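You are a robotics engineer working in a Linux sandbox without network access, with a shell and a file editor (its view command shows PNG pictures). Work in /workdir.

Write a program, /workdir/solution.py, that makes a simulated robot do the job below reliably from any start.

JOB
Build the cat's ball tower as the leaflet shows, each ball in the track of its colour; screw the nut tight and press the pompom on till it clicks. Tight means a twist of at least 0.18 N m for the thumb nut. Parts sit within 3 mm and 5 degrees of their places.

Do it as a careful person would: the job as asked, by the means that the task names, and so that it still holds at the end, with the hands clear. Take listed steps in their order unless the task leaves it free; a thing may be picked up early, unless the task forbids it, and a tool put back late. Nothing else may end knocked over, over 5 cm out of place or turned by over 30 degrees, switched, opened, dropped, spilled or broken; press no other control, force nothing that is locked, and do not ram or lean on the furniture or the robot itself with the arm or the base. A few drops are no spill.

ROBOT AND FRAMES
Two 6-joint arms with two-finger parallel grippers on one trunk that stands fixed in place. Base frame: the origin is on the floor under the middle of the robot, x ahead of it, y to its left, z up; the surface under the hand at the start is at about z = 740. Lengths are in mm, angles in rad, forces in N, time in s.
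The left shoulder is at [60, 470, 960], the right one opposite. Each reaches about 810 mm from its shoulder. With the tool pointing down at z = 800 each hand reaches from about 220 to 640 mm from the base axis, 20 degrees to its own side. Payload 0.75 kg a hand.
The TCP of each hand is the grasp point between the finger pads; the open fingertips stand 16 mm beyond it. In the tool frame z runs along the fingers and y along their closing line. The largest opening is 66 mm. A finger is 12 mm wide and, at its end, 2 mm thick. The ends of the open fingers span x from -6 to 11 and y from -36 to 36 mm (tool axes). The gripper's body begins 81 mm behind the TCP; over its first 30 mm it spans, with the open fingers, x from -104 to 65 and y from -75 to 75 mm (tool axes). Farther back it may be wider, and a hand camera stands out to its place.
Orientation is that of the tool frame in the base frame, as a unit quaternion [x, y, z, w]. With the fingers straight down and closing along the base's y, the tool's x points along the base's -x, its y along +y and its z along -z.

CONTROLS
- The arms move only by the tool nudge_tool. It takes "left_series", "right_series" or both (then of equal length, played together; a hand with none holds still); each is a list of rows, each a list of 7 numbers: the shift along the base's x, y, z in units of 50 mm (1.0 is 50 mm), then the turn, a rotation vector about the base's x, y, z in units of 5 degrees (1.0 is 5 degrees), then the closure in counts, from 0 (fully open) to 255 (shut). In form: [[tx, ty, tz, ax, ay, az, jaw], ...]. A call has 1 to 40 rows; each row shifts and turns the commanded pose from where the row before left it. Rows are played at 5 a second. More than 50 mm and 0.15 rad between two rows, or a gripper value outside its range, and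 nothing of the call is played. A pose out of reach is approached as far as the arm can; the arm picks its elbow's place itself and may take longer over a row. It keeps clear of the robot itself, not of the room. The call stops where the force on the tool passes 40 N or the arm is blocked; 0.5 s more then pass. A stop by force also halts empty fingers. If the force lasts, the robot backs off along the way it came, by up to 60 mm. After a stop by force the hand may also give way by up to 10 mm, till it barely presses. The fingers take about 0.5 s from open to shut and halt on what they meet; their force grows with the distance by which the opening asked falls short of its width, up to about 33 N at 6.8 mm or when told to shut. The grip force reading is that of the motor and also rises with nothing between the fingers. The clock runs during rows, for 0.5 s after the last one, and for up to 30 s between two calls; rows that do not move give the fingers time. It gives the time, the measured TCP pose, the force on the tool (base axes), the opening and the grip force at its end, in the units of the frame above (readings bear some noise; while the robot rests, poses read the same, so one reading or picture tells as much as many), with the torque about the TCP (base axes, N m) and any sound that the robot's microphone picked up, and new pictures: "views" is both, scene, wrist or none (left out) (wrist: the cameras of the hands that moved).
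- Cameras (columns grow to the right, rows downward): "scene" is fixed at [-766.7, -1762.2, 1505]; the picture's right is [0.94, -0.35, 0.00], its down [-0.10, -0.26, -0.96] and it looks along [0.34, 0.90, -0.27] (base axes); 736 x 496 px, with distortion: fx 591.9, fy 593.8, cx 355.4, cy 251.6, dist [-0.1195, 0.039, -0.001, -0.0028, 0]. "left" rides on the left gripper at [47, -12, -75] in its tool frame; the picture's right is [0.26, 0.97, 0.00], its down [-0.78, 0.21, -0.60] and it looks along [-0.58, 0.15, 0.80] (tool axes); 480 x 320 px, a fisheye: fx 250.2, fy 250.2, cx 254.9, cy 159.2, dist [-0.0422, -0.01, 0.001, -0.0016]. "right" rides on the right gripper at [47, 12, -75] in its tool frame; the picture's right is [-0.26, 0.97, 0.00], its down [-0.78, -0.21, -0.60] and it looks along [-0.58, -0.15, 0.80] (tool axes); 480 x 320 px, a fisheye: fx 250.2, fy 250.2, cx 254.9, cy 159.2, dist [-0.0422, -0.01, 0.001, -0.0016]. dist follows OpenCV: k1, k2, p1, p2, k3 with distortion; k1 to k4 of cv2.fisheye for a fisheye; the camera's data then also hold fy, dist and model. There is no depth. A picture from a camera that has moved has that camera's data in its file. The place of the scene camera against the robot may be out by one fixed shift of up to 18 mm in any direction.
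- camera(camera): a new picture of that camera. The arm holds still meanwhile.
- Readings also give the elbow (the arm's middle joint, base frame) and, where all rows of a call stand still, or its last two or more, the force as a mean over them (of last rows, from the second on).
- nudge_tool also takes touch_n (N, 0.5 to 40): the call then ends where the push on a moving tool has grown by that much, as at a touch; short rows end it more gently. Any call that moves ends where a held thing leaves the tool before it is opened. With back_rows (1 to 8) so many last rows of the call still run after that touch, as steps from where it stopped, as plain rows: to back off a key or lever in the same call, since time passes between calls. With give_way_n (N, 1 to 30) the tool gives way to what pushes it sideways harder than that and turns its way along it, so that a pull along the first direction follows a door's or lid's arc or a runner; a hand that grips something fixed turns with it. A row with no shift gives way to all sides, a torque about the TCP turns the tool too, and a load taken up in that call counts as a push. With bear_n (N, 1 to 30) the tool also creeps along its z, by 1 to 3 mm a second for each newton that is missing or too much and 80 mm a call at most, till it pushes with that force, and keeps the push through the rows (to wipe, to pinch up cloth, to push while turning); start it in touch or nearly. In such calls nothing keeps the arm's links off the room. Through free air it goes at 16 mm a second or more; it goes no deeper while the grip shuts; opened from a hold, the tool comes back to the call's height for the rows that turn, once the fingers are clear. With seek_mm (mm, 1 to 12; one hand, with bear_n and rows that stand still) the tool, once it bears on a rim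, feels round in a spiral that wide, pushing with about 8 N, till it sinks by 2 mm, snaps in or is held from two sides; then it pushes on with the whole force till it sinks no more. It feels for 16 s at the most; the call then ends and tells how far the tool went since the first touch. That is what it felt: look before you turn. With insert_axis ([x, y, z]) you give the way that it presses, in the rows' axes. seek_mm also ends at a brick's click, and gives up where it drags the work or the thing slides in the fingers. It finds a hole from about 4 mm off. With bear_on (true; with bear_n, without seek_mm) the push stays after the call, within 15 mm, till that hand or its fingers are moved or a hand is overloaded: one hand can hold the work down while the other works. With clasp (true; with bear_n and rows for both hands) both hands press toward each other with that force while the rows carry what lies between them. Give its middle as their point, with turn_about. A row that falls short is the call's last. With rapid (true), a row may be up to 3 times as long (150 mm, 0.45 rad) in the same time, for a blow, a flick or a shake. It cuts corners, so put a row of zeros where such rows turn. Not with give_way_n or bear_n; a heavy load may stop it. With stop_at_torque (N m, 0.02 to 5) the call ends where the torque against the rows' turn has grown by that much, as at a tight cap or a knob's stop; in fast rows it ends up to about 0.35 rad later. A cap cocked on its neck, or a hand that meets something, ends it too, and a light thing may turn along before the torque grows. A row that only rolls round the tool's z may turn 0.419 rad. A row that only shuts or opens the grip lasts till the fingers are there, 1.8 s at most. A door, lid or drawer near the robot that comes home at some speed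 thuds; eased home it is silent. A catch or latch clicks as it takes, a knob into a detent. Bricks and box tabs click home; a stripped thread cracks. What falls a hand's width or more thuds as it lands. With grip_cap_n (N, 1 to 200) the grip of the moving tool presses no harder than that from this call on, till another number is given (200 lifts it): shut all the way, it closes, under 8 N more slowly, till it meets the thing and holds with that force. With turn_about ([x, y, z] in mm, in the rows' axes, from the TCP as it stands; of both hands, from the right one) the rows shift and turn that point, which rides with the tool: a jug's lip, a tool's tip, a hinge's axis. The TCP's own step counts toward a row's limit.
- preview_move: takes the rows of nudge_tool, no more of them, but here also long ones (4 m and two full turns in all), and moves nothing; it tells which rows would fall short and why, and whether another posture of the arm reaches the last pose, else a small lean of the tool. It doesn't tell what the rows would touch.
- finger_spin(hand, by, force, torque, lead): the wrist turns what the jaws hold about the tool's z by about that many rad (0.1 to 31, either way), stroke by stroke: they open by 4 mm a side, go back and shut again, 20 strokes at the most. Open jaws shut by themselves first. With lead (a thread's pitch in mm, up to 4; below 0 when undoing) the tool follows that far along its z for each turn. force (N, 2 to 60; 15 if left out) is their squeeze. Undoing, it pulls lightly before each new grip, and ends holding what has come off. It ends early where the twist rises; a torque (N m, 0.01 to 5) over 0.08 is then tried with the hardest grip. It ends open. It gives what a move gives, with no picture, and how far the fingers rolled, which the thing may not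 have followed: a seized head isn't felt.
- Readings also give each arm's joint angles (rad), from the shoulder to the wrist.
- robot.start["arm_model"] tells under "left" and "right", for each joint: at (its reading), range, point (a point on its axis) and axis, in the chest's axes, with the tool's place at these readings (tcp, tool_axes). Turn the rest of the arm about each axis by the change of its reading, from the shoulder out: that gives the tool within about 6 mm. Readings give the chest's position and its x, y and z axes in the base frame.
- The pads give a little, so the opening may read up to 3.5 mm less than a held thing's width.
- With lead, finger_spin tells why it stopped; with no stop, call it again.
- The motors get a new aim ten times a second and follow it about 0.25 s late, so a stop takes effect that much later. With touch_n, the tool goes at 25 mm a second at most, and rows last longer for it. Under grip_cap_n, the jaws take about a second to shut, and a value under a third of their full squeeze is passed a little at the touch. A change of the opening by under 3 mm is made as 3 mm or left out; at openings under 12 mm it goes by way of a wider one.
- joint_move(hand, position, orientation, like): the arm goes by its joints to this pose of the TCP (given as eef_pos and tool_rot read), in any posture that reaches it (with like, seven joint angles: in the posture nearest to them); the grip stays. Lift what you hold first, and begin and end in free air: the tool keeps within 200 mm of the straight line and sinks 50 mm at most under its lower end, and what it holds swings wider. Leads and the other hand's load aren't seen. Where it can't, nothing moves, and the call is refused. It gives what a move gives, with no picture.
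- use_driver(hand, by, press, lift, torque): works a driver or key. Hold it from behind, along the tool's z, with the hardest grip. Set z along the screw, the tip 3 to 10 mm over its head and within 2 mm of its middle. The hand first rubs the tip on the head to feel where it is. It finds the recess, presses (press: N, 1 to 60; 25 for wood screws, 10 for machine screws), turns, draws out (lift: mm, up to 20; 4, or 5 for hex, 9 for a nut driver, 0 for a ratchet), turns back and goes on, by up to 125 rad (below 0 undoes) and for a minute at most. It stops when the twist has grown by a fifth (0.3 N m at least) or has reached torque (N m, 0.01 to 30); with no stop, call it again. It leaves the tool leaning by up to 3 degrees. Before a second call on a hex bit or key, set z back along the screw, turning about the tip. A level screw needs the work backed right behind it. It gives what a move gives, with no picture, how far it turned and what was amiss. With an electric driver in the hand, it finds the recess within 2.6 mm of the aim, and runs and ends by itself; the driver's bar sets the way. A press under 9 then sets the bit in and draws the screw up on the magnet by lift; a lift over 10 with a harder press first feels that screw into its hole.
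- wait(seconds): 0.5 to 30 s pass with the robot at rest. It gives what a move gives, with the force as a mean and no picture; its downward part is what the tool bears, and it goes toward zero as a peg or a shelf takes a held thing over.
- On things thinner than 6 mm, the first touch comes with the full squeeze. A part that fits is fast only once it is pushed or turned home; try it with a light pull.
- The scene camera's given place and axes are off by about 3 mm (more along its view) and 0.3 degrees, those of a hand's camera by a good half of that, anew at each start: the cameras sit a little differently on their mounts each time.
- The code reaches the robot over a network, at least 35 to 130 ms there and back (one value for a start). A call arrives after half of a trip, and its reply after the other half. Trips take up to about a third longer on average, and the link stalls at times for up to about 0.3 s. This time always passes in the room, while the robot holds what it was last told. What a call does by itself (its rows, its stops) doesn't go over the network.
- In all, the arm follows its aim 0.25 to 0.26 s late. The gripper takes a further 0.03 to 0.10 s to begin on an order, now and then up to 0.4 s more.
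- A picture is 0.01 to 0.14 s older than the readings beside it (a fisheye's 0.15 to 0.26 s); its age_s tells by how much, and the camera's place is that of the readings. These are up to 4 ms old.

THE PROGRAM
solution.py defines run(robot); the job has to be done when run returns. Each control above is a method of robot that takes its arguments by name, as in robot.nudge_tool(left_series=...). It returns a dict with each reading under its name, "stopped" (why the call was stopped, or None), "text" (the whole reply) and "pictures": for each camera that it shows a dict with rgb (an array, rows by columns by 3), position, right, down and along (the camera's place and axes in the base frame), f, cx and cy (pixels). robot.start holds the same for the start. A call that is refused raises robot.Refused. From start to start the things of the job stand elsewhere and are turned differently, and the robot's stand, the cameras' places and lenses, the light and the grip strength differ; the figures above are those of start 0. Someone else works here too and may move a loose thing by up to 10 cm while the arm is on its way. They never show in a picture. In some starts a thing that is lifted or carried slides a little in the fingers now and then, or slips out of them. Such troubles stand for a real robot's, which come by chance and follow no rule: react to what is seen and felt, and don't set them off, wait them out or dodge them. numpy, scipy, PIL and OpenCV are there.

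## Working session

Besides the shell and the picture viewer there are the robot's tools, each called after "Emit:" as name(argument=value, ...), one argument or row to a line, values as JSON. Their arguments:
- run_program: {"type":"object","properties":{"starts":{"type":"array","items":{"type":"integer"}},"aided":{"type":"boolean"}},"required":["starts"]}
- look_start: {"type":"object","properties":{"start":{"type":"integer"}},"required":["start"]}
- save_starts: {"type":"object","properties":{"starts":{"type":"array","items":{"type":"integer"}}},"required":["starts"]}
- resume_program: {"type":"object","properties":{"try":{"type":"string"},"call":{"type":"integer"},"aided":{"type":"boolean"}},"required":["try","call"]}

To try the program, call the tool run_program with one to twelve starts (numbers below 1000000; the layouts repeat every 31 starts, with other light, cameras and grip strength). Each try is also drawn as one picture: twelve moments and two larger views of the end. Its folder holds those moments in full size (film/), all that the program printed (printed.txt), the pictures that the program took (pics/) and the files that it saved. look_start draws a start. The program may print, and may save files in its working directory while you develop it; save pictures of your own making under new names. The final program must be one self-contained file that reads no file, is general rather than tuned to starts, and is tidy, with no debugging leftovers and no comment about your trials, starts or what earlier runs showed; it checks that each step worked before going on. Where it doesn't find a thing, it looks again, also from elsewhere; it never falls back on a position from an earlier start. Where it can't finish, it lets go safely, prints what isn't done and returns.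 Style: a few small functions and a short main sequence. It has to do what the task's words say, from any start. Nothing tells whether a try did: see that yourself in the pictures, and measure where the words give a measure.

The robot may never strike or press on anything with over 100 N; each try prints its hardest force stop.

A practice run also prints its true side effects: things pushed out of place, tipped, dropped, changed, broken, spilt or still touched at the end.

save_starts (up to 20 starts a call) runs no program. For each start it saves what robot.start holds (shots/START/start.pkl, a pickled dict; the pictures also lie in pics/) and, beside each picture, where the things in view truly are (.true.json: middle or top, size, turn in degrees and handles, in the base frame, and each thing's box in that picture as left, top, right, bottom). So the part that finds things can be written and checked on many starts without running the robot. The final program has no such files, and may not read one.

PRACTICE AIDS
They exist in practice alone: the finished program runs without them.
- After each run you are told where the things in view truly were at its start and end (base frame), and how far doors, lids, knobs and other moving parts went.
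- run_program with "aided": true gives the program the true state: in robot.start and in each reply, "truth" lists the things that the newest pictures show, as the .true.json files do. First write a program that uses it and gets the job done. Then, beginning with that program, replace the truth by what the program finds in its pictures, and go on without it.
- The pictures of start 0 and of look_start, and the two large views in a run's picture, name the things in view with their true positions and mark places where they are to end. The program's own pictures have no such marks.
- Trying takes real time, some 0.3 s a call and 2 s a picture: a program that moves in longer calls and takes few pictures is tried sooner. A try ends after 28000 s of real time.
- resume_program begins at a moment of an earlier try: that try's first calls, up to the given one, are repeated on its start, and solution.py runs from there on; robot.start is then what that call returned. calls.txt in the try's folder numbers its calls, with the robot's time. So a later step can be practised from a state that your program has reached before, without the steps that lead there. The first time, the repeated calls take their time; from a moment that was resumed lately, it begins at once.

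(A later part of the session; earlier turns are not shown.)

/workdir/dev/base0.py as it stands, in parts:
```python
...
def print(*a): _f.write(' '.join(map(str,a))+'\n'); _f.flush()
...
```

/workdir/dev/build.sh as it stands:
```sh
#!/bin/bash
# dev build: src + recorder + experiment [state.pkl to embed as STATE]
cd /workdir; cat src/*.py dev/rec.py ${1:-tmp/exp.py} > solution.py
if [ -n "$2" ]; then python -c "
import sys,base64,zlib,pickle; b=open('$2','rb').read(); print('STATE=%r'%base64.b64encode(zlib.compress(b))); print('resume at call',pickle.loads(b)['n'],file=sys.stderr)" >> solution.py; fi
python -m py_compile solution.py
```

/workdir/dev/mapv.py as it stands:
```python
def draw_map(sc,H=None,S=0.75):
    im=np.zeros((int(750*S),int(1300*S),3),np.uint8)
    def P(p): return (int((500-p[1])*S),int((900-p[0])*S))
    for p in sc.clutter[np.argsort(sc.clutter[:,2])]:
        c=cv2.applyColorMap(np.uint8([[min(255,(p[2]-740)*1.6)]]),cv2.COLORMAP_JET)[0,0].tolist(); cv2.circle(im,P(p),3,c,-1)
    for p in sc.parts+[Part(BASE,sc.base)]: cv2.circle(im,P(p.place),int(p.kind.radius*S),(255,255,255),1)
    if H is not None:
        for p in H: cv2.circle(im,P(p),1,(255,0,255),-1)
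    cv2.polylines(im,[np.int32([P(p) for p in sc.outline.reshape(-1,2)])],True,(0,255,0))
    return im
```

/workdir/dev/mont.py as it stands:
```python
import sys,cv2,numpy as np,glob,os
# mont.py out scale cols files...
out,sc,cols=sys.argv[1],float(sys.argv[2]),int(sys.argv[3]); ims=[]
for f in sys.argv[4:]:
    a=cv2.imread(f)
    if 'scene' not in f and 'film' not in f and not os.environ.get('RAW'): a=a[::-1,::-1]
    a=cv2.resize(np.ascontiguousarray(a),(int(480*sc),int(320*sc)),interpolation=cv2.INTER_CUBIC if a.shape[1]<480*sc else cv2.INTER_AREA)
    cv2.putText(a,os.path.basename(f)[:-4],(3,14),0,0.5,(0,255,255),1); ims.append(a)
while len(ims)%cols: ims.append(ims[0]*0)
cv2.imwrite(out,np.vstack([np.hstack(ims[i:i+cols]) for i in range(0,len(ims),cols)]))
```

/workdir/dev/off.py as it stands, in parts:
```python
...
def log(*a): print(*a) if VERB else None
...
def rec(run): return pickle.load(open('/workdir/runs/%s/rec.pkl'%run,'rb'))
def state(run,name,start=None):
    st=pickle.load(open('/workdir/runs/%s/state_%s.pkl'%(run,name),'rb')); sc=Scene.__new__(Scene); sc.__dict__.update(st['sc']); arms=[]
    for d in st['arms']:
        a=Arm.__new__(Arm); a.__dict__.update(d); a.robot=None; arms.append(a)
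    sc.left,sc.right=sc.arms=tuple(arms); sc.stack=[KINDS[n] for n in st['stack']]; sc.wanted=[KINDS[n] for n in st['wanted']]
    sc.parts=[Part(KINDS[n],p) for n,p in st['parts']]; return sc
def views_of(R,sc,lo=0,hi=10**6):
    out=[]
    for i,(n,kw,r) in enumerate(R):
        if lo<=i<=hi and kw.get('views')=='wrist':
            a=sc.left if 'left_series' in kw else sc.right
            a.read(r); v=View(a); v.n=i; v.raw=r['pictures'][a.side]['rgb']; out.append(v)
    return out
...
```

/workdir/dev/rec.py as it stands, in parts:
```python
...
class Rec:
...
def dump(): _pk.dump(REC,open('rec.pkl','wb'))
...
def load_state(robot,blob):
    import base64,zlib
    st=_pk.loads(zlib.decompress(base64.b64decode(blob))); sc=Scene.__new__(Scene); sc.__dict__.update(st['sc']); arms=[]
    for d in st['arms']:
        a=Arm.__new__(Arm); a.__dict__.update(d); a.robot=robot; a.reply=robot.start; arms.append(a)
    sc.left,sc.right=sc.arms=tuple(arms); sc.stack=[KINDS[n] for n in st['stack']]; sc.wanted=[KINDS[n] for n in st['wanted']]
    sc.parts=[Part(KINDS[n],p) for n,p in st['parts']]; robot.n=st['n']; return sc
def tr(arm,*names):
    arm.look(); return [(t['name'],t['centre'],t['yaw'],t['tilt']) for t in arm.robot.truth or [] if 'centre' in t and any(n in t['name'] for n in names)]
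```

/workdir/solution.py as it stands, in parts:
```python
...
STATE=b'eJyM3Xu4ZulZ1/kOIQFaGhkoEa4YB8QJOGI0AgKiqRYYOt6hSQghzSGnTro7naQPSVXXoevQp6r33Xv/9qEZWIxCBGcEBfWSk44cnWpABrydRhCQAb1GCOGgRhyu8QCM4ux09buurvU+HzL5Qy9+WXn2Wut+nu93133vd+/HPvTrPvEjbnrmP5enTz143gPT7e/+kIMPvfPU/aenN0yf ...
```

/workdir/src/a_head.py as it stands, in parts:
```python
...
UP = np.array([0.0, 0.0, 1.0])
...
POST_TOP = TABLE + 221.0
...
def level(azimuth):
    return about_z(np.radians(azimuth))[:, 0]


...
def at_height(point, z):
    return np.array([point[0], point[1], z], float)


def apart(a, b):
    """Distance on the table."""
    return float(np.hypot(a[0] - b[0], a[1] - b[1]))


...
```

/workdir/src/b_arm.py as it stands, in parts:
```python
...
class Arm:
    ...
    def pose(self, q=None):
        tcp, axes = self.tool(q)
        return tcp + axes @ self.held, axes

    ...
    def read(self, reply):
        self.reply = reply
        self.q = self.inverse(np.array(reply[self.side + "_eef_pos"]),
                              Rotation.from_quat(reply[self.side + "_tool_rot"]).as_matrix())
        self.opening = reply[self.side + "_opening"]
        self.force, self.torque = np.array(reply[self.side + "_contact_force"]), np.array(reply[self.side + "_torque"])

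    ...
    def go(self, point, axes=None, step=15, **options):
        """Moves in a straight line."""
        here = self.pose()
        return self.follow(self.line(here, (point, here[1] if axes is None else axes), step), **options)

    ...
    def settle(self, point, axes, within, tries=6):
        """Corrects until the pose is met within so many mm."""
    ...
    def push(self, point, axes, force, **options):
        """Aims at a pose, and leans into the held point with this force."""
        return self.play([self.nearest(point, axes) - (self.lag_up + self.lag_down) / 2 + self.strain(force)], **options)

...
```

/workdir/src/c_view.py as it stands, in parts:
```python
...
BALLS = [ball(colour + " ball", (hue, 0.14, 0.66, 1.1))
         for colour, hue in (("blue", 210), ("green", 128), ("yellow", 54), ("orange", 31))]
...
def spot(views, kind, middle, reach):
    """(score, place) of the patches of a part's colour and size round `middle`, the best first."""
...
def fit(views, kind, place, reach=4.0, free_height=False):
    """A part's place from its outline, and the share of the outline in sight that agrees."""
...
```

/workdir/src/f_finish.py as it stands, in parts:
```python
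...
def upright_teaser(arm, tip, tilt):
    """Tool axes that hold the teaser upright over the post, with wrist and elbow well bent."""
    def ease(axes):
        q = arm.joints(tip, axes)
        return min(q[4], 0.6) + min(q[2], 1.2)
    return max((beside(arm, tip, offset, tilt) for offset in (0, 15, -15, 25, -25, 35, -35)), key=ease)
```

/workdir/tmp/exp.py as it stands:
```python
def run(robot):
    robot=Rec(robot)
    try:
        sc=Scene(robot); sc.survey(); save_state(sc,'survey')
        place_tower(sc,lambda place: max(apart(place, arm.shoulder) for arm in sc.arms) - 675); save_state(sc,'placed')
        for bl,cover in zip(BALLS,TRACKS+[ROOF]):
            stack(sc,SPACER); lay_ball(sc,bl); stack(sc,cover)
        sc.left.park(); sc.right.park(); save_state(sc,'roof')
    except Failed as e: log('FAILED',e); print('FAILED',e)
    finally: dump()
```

Emit:
resume_program(
  try="024_start8",
  call=625,
  aided=true,
)

```text
start 8: the program ran to its end; ended at 1441 s after 45 calls; force stops 0; side effects: none; picture: runs/025_start8/film.png
truly, at the start (base frame, mm): tower base middle [488.0, -82.0, 850.0], turned -90.0 degrees; blue ball middle [352.0, -493.0, 756.0], turned -163.0 degrees; tower spacer middle [358.0, 237.0, 751.0], turned -173.0 degrees; green track middle [500.0, 212.0, 750.0], turned -90.0 degrees; green ball middle [519.0, -232.0, 756.0], turned -120.0 degrees; tower spacer middle [299.0, 232.0, 751.0], turned -69.0 degrees; yellow track middle [525.0, -357.0, 750.0], turned -90.0 degrees; yellow ball middle [548.0, -486.0, 756.0], turned 124.0 degrees; tower spacer middle [323.0, -49.0, 751.0], turned -72.0 degrees; orange track middle [372.0, -258.0, 750.0], turned -90.0 degrees; orange ball middle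 [365.0, -433.0, 760.0], turned -66.0 degrees; tower spacer middle [362.0, 318.0, 751.0], turned 82.0 degrees; tower roof middle [335.0, 86.0, 749.0], turned -90.0 degrees; thumb nut middle [765.0, -369.0, 747.0], turned 42.0 degrees; pompom teaser middle [455.0, -463.0, 752.0], turned 127.0 degrees; ball stand middle [357.0, -404.0, 744.0], turned -90.0 degrees
truly, at the end (base frame, mm): tower base middle [469.0, -79.0, 850.0], turned -103.0 degrees; blue ball middle [401.0, -133.0, 766.0], turned -62.0 degrees; green track middle [468.0, -79.0, 799.0], turned -137.0 degrees; green ball middle [411.0, -127.0, 808.0], turned -115.0 degrees; yellow track middle [469.0, -79.0, 841.0], turned -5.0 degrees; yellow ball middle [420.0, -118.0, 850.0], turned 169.0 degrees; orange track middle [468.0, -79.0, 883.0], turned -91.0 degrees; orange ball middle [429.0, -110.0, 892.0], turned -34.0 degrees; tower roof middle [468.0, -79.0, 924.0], turned -95.0 degrees; thumb nut middle [469.0, -79.0, 940.0], turned 61.0 degrees; pompom teaser middle [469.0, -79.0, 990.0], turned -101.0 degrees; ball tower leaflet middle [709.0, -61.0, 873.0], turned -90.0 degrees; ball stand middle [357.0, -404.0, 744.0], turned -91.0 degrees; kitchen scale middle [720.0, 500.0, 909.0], turned 90.0 degrees
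```

```bash
cd /workdir; D=$(ls -d runs/*|tail -1); cat $D/out.txt | grep -v sink | cut -c1-220 | sed 's/tower base/B/;s/thumb nut/N/;s/\.0\b//g'; python dev/mont.py tmp/m.png 1 3 $(ls $D/pics/*right.png | tail -12)
```

```text
  tower nut [-0.3  -0.98] 0.89
  sight cap [-0.05 -1.27  0.  ] 1
    cand pompom 0.71 0.5 [ 432. -440.  740.]
  sight pompom [0.71 0.58 0.  ] 0.5
  teaser [ 465.77 -485.77  740.  ] [ 432.26 -440.03  740.  ] 56.706415554442984 126.23141957425197 [('pompom teaser', [455, -463, 752], 127, 91)]
  options [(np.float64(0.21), 36), (np.float64(0.29), 28), (np.float64(1.02), 44)]
  sight cap [-0.52  0.99  0.  ] 1
  sight cap [-0.04  0.21  0.  ] 1
  sight cap [-0.96  1.02  0.  ] 1
  at grip [ 1.27 -1.59 -0.82] [-0.6 -0.6  0.1]
  closed 23.1
56.02432742674634 [ 0.54  0.37  1.65  1.14  0.72 -1.62] [462.94 -79.36 965.3 ] [('B', [469, -79, 850], -103, 0), ('pompom teaser', [468, -81, 1001], -101, 1)]
== state teaser call 646
1 [ 0.12 -0.34  2.05] [-0.4  0.3  1.3] [('pompom teaser', [468, -81, 999], -101, 1)]
-2 [-0.22  1.14  0.16] [1.2 2.3 1.3] [('pompom teaser', [467, -80, 996], -101, 2)]
-5 [-0.07  0.72 -4.64] [1.9 4.6 3.4] [('pompom teaser', [467, -80, 992], -101, 2)]
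-8 [ 0.06  1.11 -4.82] [2.2 2.9 4. ] [('pompom teaser', [467, -80, 992], -101, 2)]
-11 [ 0.96  1.39 -5.52] [-0.7  0.4 12.8] [('pompom teaser', [468, -80, 991], -101, 2)]
6 [ 0.41  0.94 -5.33] [ 1.9  5.4 11.1] 23.1 [('B', [469, -79, 850], -103, 0), ('pompom teaser', [468, -80, 991], -102, 1)]
   #659 nudge_tool 1429 None ['heard: snap']
12 [ 0.58  1.32 -6.23] [ 5.3  6.1 14.3] 23 [('B', [469, -79, 850], -103, 0), ('pompom teaser', [468, -79, 991], -101, 1)]
18 [ 0.57  1.61 -6.34] [ 2.7  4.4 21.7] 23 [('B', [469, -79, 850], -103, 0), ('pompom teaser', [468, -79, 991], -101, 1)]
24 [ 0.78  1.72 -6.62] [ 3.2  3.1 30.6] 23 [('B', [469, -79, 850], -103, 0), ('pompom teaser', [469, -79, 990], -101, 0)]
30 [ 0.75  1.24 -9.78] [ 1.8  2.2 35.4] 23 [('B', [469, -79, 850], -103, 0), ('pompom teaser', [469, -79, 990], -101, 0)]
[('B', [469, -79, 850], -103, 0), ('pompom teaser', [469, -79, 990], -101, 0)]
```

View /workdir/tmp/m.png

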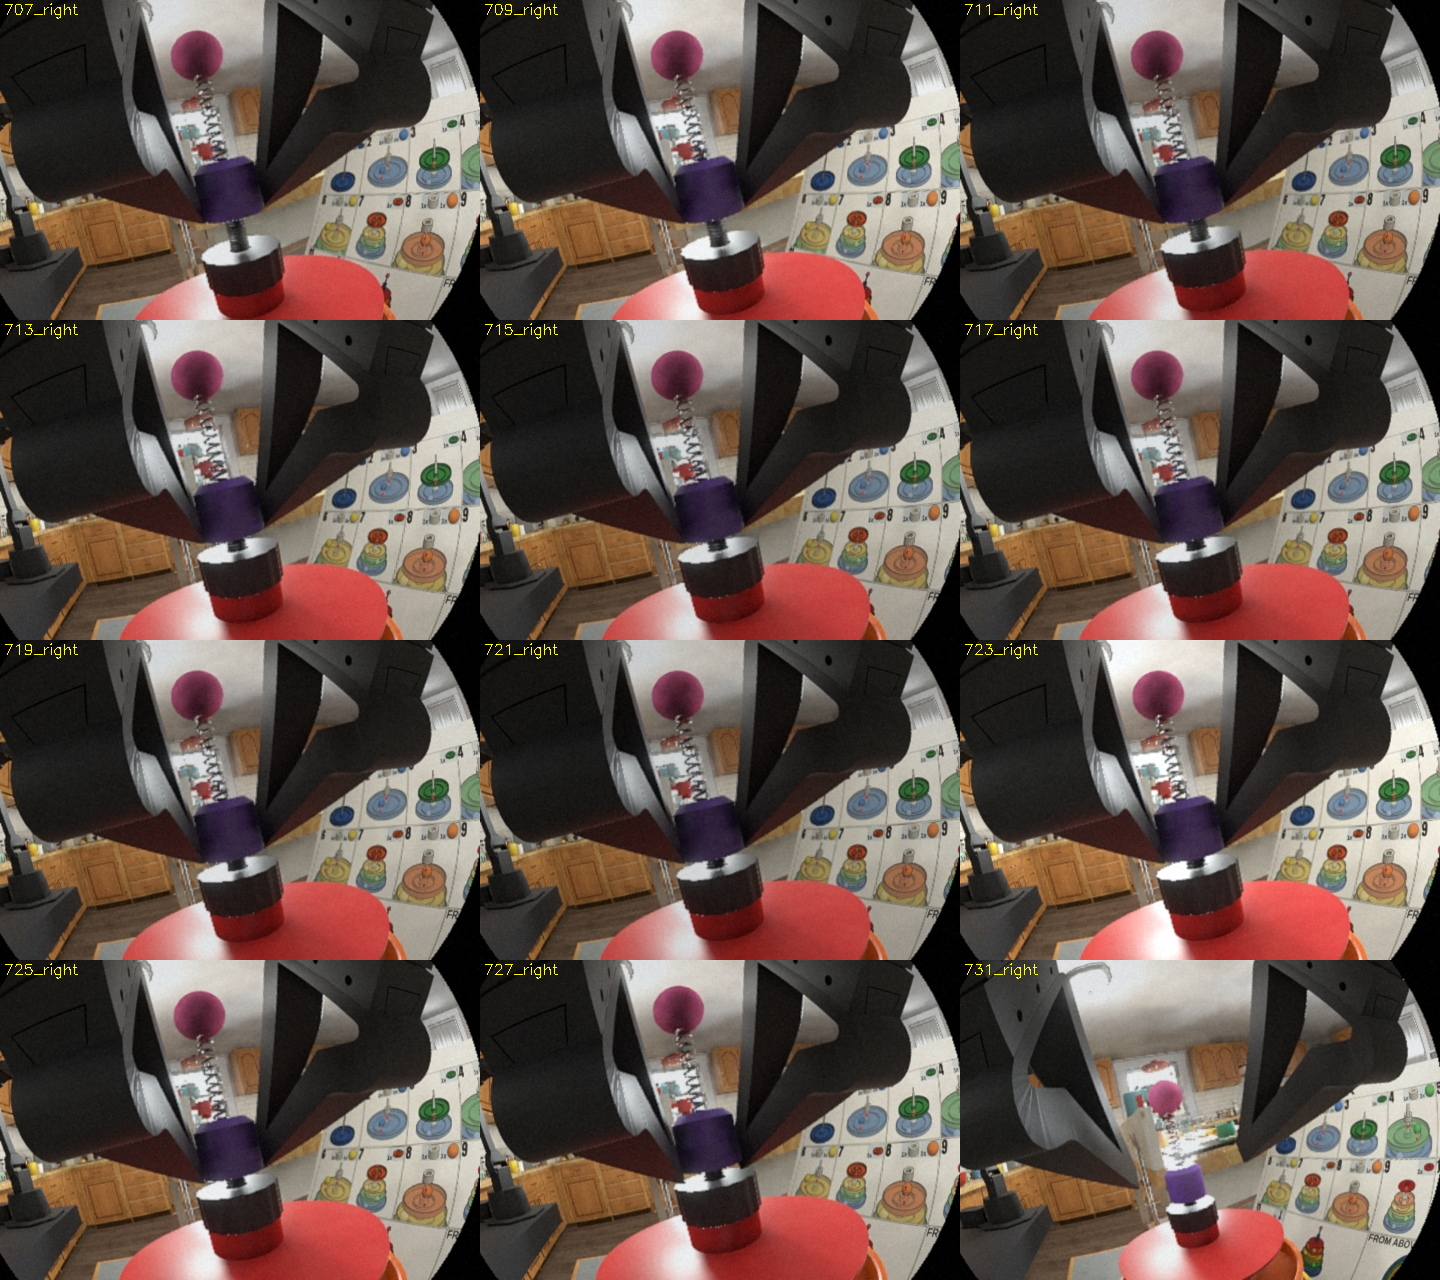

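```bash
cd /workdir
python - <<'E'
import sys; sys.path.insert(0,'dev')
from off import *
for n,kw,r in rec('025_start8'):
    if 'heard' in r['text']: print({k:v for k,v in r.items() if k not in('text','pictures','truth') and not k.startswith(('left','right'))})
E
cat > tmp/e2.py <<'E'
def run(robot):
    robot=Rec(robot)
    try:
        sc=load_state(robot,STATE); arm=sc.right
        tip=at_height(sc.base+[1,1.5,0],POST_TOP); axes=upright_teaser(arm,tip,sc.tilt)
        for r,az in [(0,0),(2.5,45),(2.5,135),(2.5,225),(2.5,315),(3.8,45),(3.8,135),(3.8,225),(3.8,315),(5,45),(5,135),(5,225),(5,315)]:
            p=tip+r*level(az)
            arm.go(at_height(arm.pose()[0],POST_TOP+9),axes); arm.settle(p+7*UP,axes,0.7); a=arm.pose()[0]-tip
            for F in (2,5,7):
                arm.push(at_height(p,arm.pose()[0][2]-3),axes,-F*UP)
            log(r,az,a.round(1),(arm.pose()[0]-tip).round(1),arm.force,tr(arm,'teaser','base'))
    except Failed as e: log('FAILED',e); print('FAILED',e)
    finally: dump()
E
dev/build.sh tmp/e2.py runs/025_start8/state_teaser.pkl
```

```text
{'stopped': None, 'time_s': 1429.0, 'chest position': [-0.0, 0.4, 960.3], 'chest axes': [[1.0, 0.0, 0.0001], [0.0, 1.0, -0.0002], [-0.0001, 0.0002, 1.0]], 'heard': 'snap'}resume at call 646
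```

Emit:
resume_program(
  try="025_start8",
  call=646,
  aided=true,
)

```text
start 8: the program ran to its end; ended at 1544 s after 115 calls; force stops 0; side effects: wj teaser is still touched; picture: runs/026_start8/film.png
truly, at the start (base frame, mm): tower base middle [488.0, -82.0, 850.0], turned -90.0 degrees; blue ball middle [352.0, -493.0, 756.0], turned -163.0 degrees; tower spacer middle [358.0, 237.0, 751.0], turned -173.0 degrees; green track middle [500.0, 212.0, 750.0], turned -90.0 degrees; green ball middle [519.0, -232.0, 756.0], turned -120.0 degrees; tower spacer middle [299.0, 232.0, 751.0], turned -69.0 degrees; yellow track middle [525.0, -357.0, 750.0], turned -90.0 degrees; yellow ball middle [548.0, -486.0, 756.0], turned 124.0 degrees; tower spacer middle [323.0, -49.0, 751.0], turned -72.0 degrees; orange track middle [372.0, -258.0, 750.0], turned -90.0 degrees; orange ball middle [365.0, -433.0, 760.0], turned -66.0 degrees; tower spacer middle [362.0, 318.0, 751.0], turned 82.0 degrees; tower roof middle [335.0, 86.0, 749.0], turned -90.0 degrees; thumb nut middle [765.0, -369.0, 747.0], turned 42.0 degrees; pompom teaser middle [455.0, -463.0, 752.0], turned 127.0 degrees; ball stand middle [357.0, -404.0, 744.0], turned -90.0 degrees
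truly, at the end (base frame, mm): tower base middle [469.0, -79.0, 850.0], turned -103.0 degrees; blue ball middle [402.0, -133.0, 766.0], turned -62.0 degrees; green track middle [468.0, -79.0, 799.0], turned -137.0 degrees; green ball middle [411.0, -127.0, 808.0], turned -115.0 degrees; yellow track middle [469.0, -79.0, 841.0], turned -5.0 degrees; yellow ball middle [420.0, -118.0, 850.0], turned 170.0 degrees; orange track middle [468.0, -79.0, 883.0], turned -91.0 degrees; orange ball middle [429.0, -109.0, 892.0], turned -33.0 degrees; tower roof middle [468.0, -79.0, 924.0], turned -95.0 degrees; thumb nut middle [469.0, -79.0, 940.0], turned 61.0 degrees; pompom teaser middle [472.0, -83.0, 1000.0], turned -101.0 degrees; ball tower leaflet middle [709.0, -61.0, 873.0], turned -90.0 degrees; ball stand middle [357.0, -404.0, 744.0], turned -91.0 degrees; kitchen scale middle [720.0, 500.0, 909.0], turned 90.0 degrees
```

```bash
cd /workdir; D=$(ls -d runs/*|tail -1); cat $D/out.txt | grep -v sink | cut -c1-220 | sed 's/tower base/B/;s/pompom teaser/T/;s/\.0\b//g'
```

```text
0 0 [ 0. -0.  7.] [-0.9 -0.2 -4.8] [1.4 1.  2.3] [('B', [469, -79, 850], -103, 0), ('T', [468, -79, 992], -101, 1)]
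2.5 45 [2.2 2.2 6.5] [3.3 1.2 2.8] [-1.  -2.   8.9] [('B', [469, -79, 850], -103, 0), ('T', [472, -78, 1000], -102, 2)]
2.5 135 [-1.3  2.2  7.1] [-1.1 -0.  -4.9] [1.2 0.3 2.5] [('B', [469, -79, 850], -103, 0), ('T', [467, -79, 992], -101, 1)]
2.5 225 [-1.8 -2.4  6.2] [-1.2 -2.   2.3] [ 0.8 -0.7  6.3] [('B', [469, -79, 850], -103, 0), ('T', [467, -81, 999], -101, 2)]
2.5 315 [ 1.4 -1.8  7.1] [ 1.8 -1.2  2.8] [-2.4 -2.2  8.3] [('B', [469, -79, 850], -103, 0), ('T', [470, -81, 1000], -101, 1)]
3.8 45 [2.5 2.8 7.4] [2.9 3.2 2.9] [-1.8 -1.9  7.5] [('B', [469, -79, 850], -103, 0), ('T', [471, -76, 1000], -101, 1)]
3.8 135 [-2.6  3.   7.6] [-2.6  2.6  2.8] [-2.3 -2.5  9.2] [('B', [469, -79, 850], -103, 0), ('T', [466, -77, 999], -101, 1)]
3.8 225 [-3.1 -2.   7.3] [-2.8 -2.   2.6] [-2.2 -2.2  7.7] [('B', [469, -79, 850], -103, 0), ('T', [466, -82, 999], -101, 2)]
3.8 315 [ 3.6 -3.9  7.2] [ 3.8 -2.5  2.9] [-0.7 -2.6  7.6] [('B', [469, -79, 850], -103, 0), ('T', [472, -82, 1000], -101, 1)]
5 45 [3.3 4.1 6.7] [2.6 3.8 3.1] [-1.  -2.5  9. ] [('B', [469, -79, 850], -103, 0), ('T', [471, -76, 1000], -101, 1)]
5 135 [-3.4  3.8  6.8] [-3.2  3.7  2.7] [-0.4 -1.7  9.3] [('B', [469, -79, 850], -103, 0), ('T', [465, -76, 1000], -101, 1)]
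5 225 [-3.1 -3.7  6.5] [-3.4 -3.   2.6] [-1.2 -2.5  8.2] [('B', [469, -79, 850], -103, 0), ('T', [465, -83, 999], -101, 1)]
5 315 [ 3.3 -3.8  6.2] [ 4.1 -3.2  2.8] [-0.5 -1.9  8. ] [('B', [469, -79, 850], -103, 0), ('T', [472, -83, 1000], -101, 1)]
```

```bash
cd /workdir; python - <<'E'
import sys,os; sys.path.insert(0,'dev')
from off import *
for run in sorted(os.listdir('runs')):
    if not os.path.exists(f'runs/{run}/rec.pkl') or run>'0139': continue
    R=rec(run); last={}
    for i,(n,kw,r) in enumerate(R):
        for t in r.get('truth') or []:
            if 'centre' not in t or 'spacer' in t['name'] or t['centre'][2]>(765 if 'base' not in t['name'] else 900): continue
            k=t['name']
            if k in last and apart(last[k][1],t['centre'])>12 and last[k][1][2]<(762 if 'base' not in k else 900):
                print(run,len(R),k,'calls',last[k][0],i,'t',r['time_s'],last[k][1],t['centre'],last[k][2],t['yaw'],r['left_eef_pos'],r['right_eef_pos'])
            last[k]=(i,t['centre'],t['yaw'])
E
python - <<'E'
import sys,os; sys.path.insert(0,'/workdir/dev')
from off import *
ims=[]
for run in ('013_start1','013_start8'):
    R=rec(run); sc=state(run,'roof')
    k=0
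    for v in views_of(R,sc):
        kw=R[v.n-1][1]; 
        if abs(v.arm.opening_asked)>=0 and 'right_series' in kw and abs(kw['right_series'][0][6]-255*(1-42/66))<1 and k<4:
            floor=[750,792,834,876][k]; f=spot([v],BALLS[k],at_height(sc.base,floor),110)
            print(run,v.n,BALLS[k].name,[(round(float(s),2),round(apart(p,sc.base)),round(fit([v],BALLS[k],p,4)[1],2)) for s,p in f]); k+=1; ims.append(v.raw[::-1,::-1,::-1])
cv2.imwrite('/workdir/tmp/m.png',np.vstack([np.hstack(ims[:4]),np.hstack(ims[4:8])]))
E
```

```text
013_start1 99 blue ball [(0.83, 88, np.float64(0.44)), (0.37, 77, np.float64(0.15))]
013_start1 190 green ball [(0.76, 76, np.float64(0.53)), (0.59, 31, np.float64(0.26)), (0.53, 33, np.float64(0.17)), (0.38, 65, np.float64(0.16)), (0.32, 65, np.float64(0.15)), (0.3, 81, 0.0)]
013_start1 266 yellow ball [(0.9, 59, np.float64(0.22)), (0.36, 17, np.float64(0.14)), (0.35, 70, np.float64(0.19)), (0.31, 50, np.float64(0.21)), (0.3, 54, 0.0)]
013_start1 344 orange ball [(0.97, 48, np.float64(0.32))]
013_start8 108 blue ball [(0.85, 89, np.float64(0.69)), (0.43, 38, np.float64(0.29)), (0.38, 30, np.float64(0.24)), (0.31, 71, np.float64(0.47)), (0.31, 78, np.float64(0.12))]
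013_start8 201 green ball [(0.86, 76, np.float64(0.65)), (0.57, 30, np.float64(0.12)), (0.52, 32, np.float64(0.17)), (0.41, 66, np.float64(0.18)), (0.34, 63, 0.0), (0.33, 66, np.float64(0.12))]
013_start8 276 yellow ball [(0.96, 61, np.float64(0.36))]
013_start8 350 orange ball [(0.96, 50, np.float64(0.32))]
```

View /workdir/tmp/m.png

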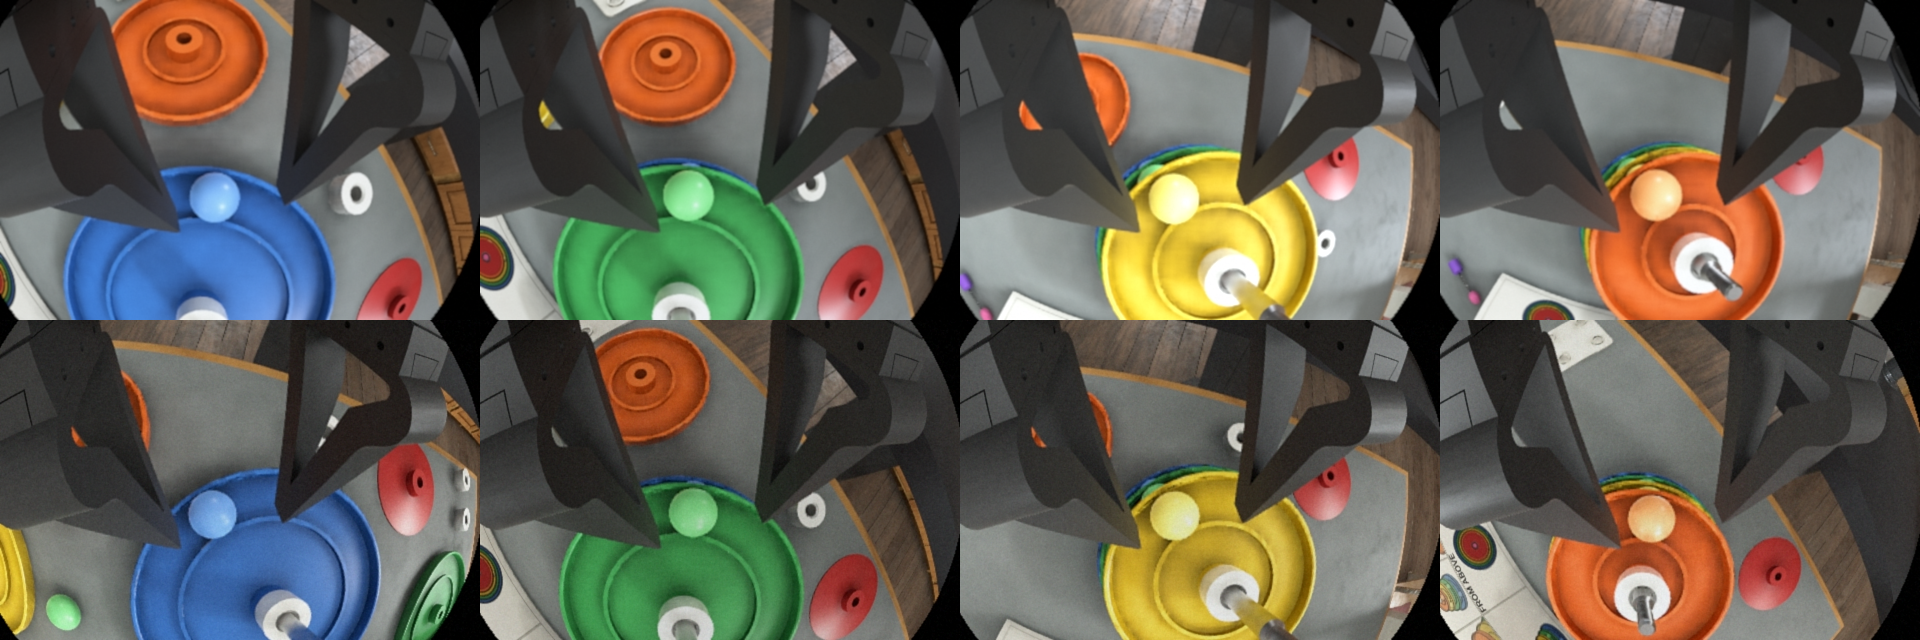

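```bash
cd /workdir; grep -h -E "inhand|^[a-z]+.*\[\(" runs/013_start1/out.txt runs/013_start8/out.txt | cut -c1-70 | paste - - - | cut -c1-200; python - <<'E'
import sys,os; sys.path.insert(0,'/workdir/dev')
from off import *
exec(open('dev/mapv.py').read())
sc=state('013_start13','survey'); sc.nut_turned=0
cv2.imwrite('tmp/m.png',draw_map(sc))
print(sc.base,[(p.kind.name,p.place[:2].round().tolist()) for p in sc.parts])
E
```

```text
parts [('green track', array([500., 267., 740.])), ('yellow track', ar	spacer [(0.17, 'left'), (0.18, 'left'), (0.22, 'left')]	  inhand [-0.65 -0.25  0.98]
  inhand [-0.72  0.04  1.43] 32.4	green track [(0.24, 'left'), (0.5, 'left')]	  inhand [-0.61 -0.72  0.14]
  inhand [-0.78 -0.94 -0.38] 28.9	spacer [(0.18, 'left'), (0.18, 'left'), (0.31, 'left')]	  inhand [ 0.42 -0.86 -0.15]
  inhand [ 1.01 -1.12  0.5 ] 32.8	yellow track [(0.43, 'right'), (1.55, 'right')]	  inhand [ 0.35  0.01 -0.35]
  inhand [ 0.42  0.5  -1.65] 28.5	spacer [(0.31, 'left'), (0.36, 'left'), (0.75, 'right')]	  inhand [-0.27 -0.69  0.26]
  inhand [-0.25 -0.68  1.25] 32.8	orange track [(0.21, 'right'), (0.45, 'right')]	  inhand [ 0.57 -0.16 -1.01]
  inhand [ 0.67  0.03 -0.52] 28.5	spacer [(0.36, 'left'), (9.13, 'left')]	  inhand [-0.59 -0.23  0.31]
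  inhand [-0.88 -0.81  0.71] 32.4	roof [(0.22, 'left'), (0.28, 'left'), (0.34, 'right')]	  inhand [-0.42 -1.32  0.98]
  inhand [-0.43 -2.18 -0.91] 28.1	parts [('green track', array([494., 213., 740.])), ('yellow track', ar	spacer [(0.33, 'left'), (0.62, 'left'), (0.72, 'left')]
  inhand [-0.07 -0.78  1.47]	  inhand [-0.66 -0.22  1.71] 32.6	green track [(0.56, 'left'), (3.53, 'left')]
  inhand [ 0.   -0.87  0.68]	  inhand [-0.51 -0.62  0.61] 28.6	spacer [(0.62, 'left'), (0.72, 'left'), (1.83, 'left')]
  inhand [-0.3  -0.37  2.31]	  inhand [-0.54 -0.12  2.79] 32.8	yellow track [(0.57, 'right'), (0.69, 'right')]
  inhand [-0.16  0.13  0.05]	  inhand [-0.12 -0.01  0.36] 28.6	spacer [(0.43, 'left'), (1.15, 'left'), (4.53, 'right')]
  inhand [ 0.18 -0.61  1.17]	  inhand [-0.57 -0.26  1.77] 32.8	orange track [(0.22, 'right'), (0.25, 'right')]
  inhand [0.46 0.04 0.05]	  inhand [ 0.8   0.31 -0.47] 28.3	spacer [(3.81, 'right'), (9.63, 'left')]
  inhand [0.45 0.37 0.69]	  inhand [0.37 0.94 0.38] 32.8	roof [(0.23, 'left'), (0.34, 'right'), (0.62, 'left')]
  inhand [-0.93  0.4   1.86]	  inhand [-1.01  0.05  1.1 ] 28.3	
[592.75 -74.5  740.  ] [('green track', [615.0, 281.0]), ('yellow track', [633.0, -349.0]), ('orange track', [479.0, -251.0]), ('roof', [463.0, 84.0]), ('blue ball', [540.0, -473.0]), ('green ball', [396.0, -354.0]), ('yellow ball', [399.0, -491.0]), ('orange ball', [703.0, -486.0]), ('nut', [776.0, -343.0]), ('cap', [632.0, -213.0]), ('pompom', [576.0, -210.0]), ('spacer', [416.0, 223.0]), ('spacer', [579.0, 110.0]), ('spacer', [435.0, -18.0]), ('spacer', [424.0, -80.0]), ('stand', [469.0, -407.0])]
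```

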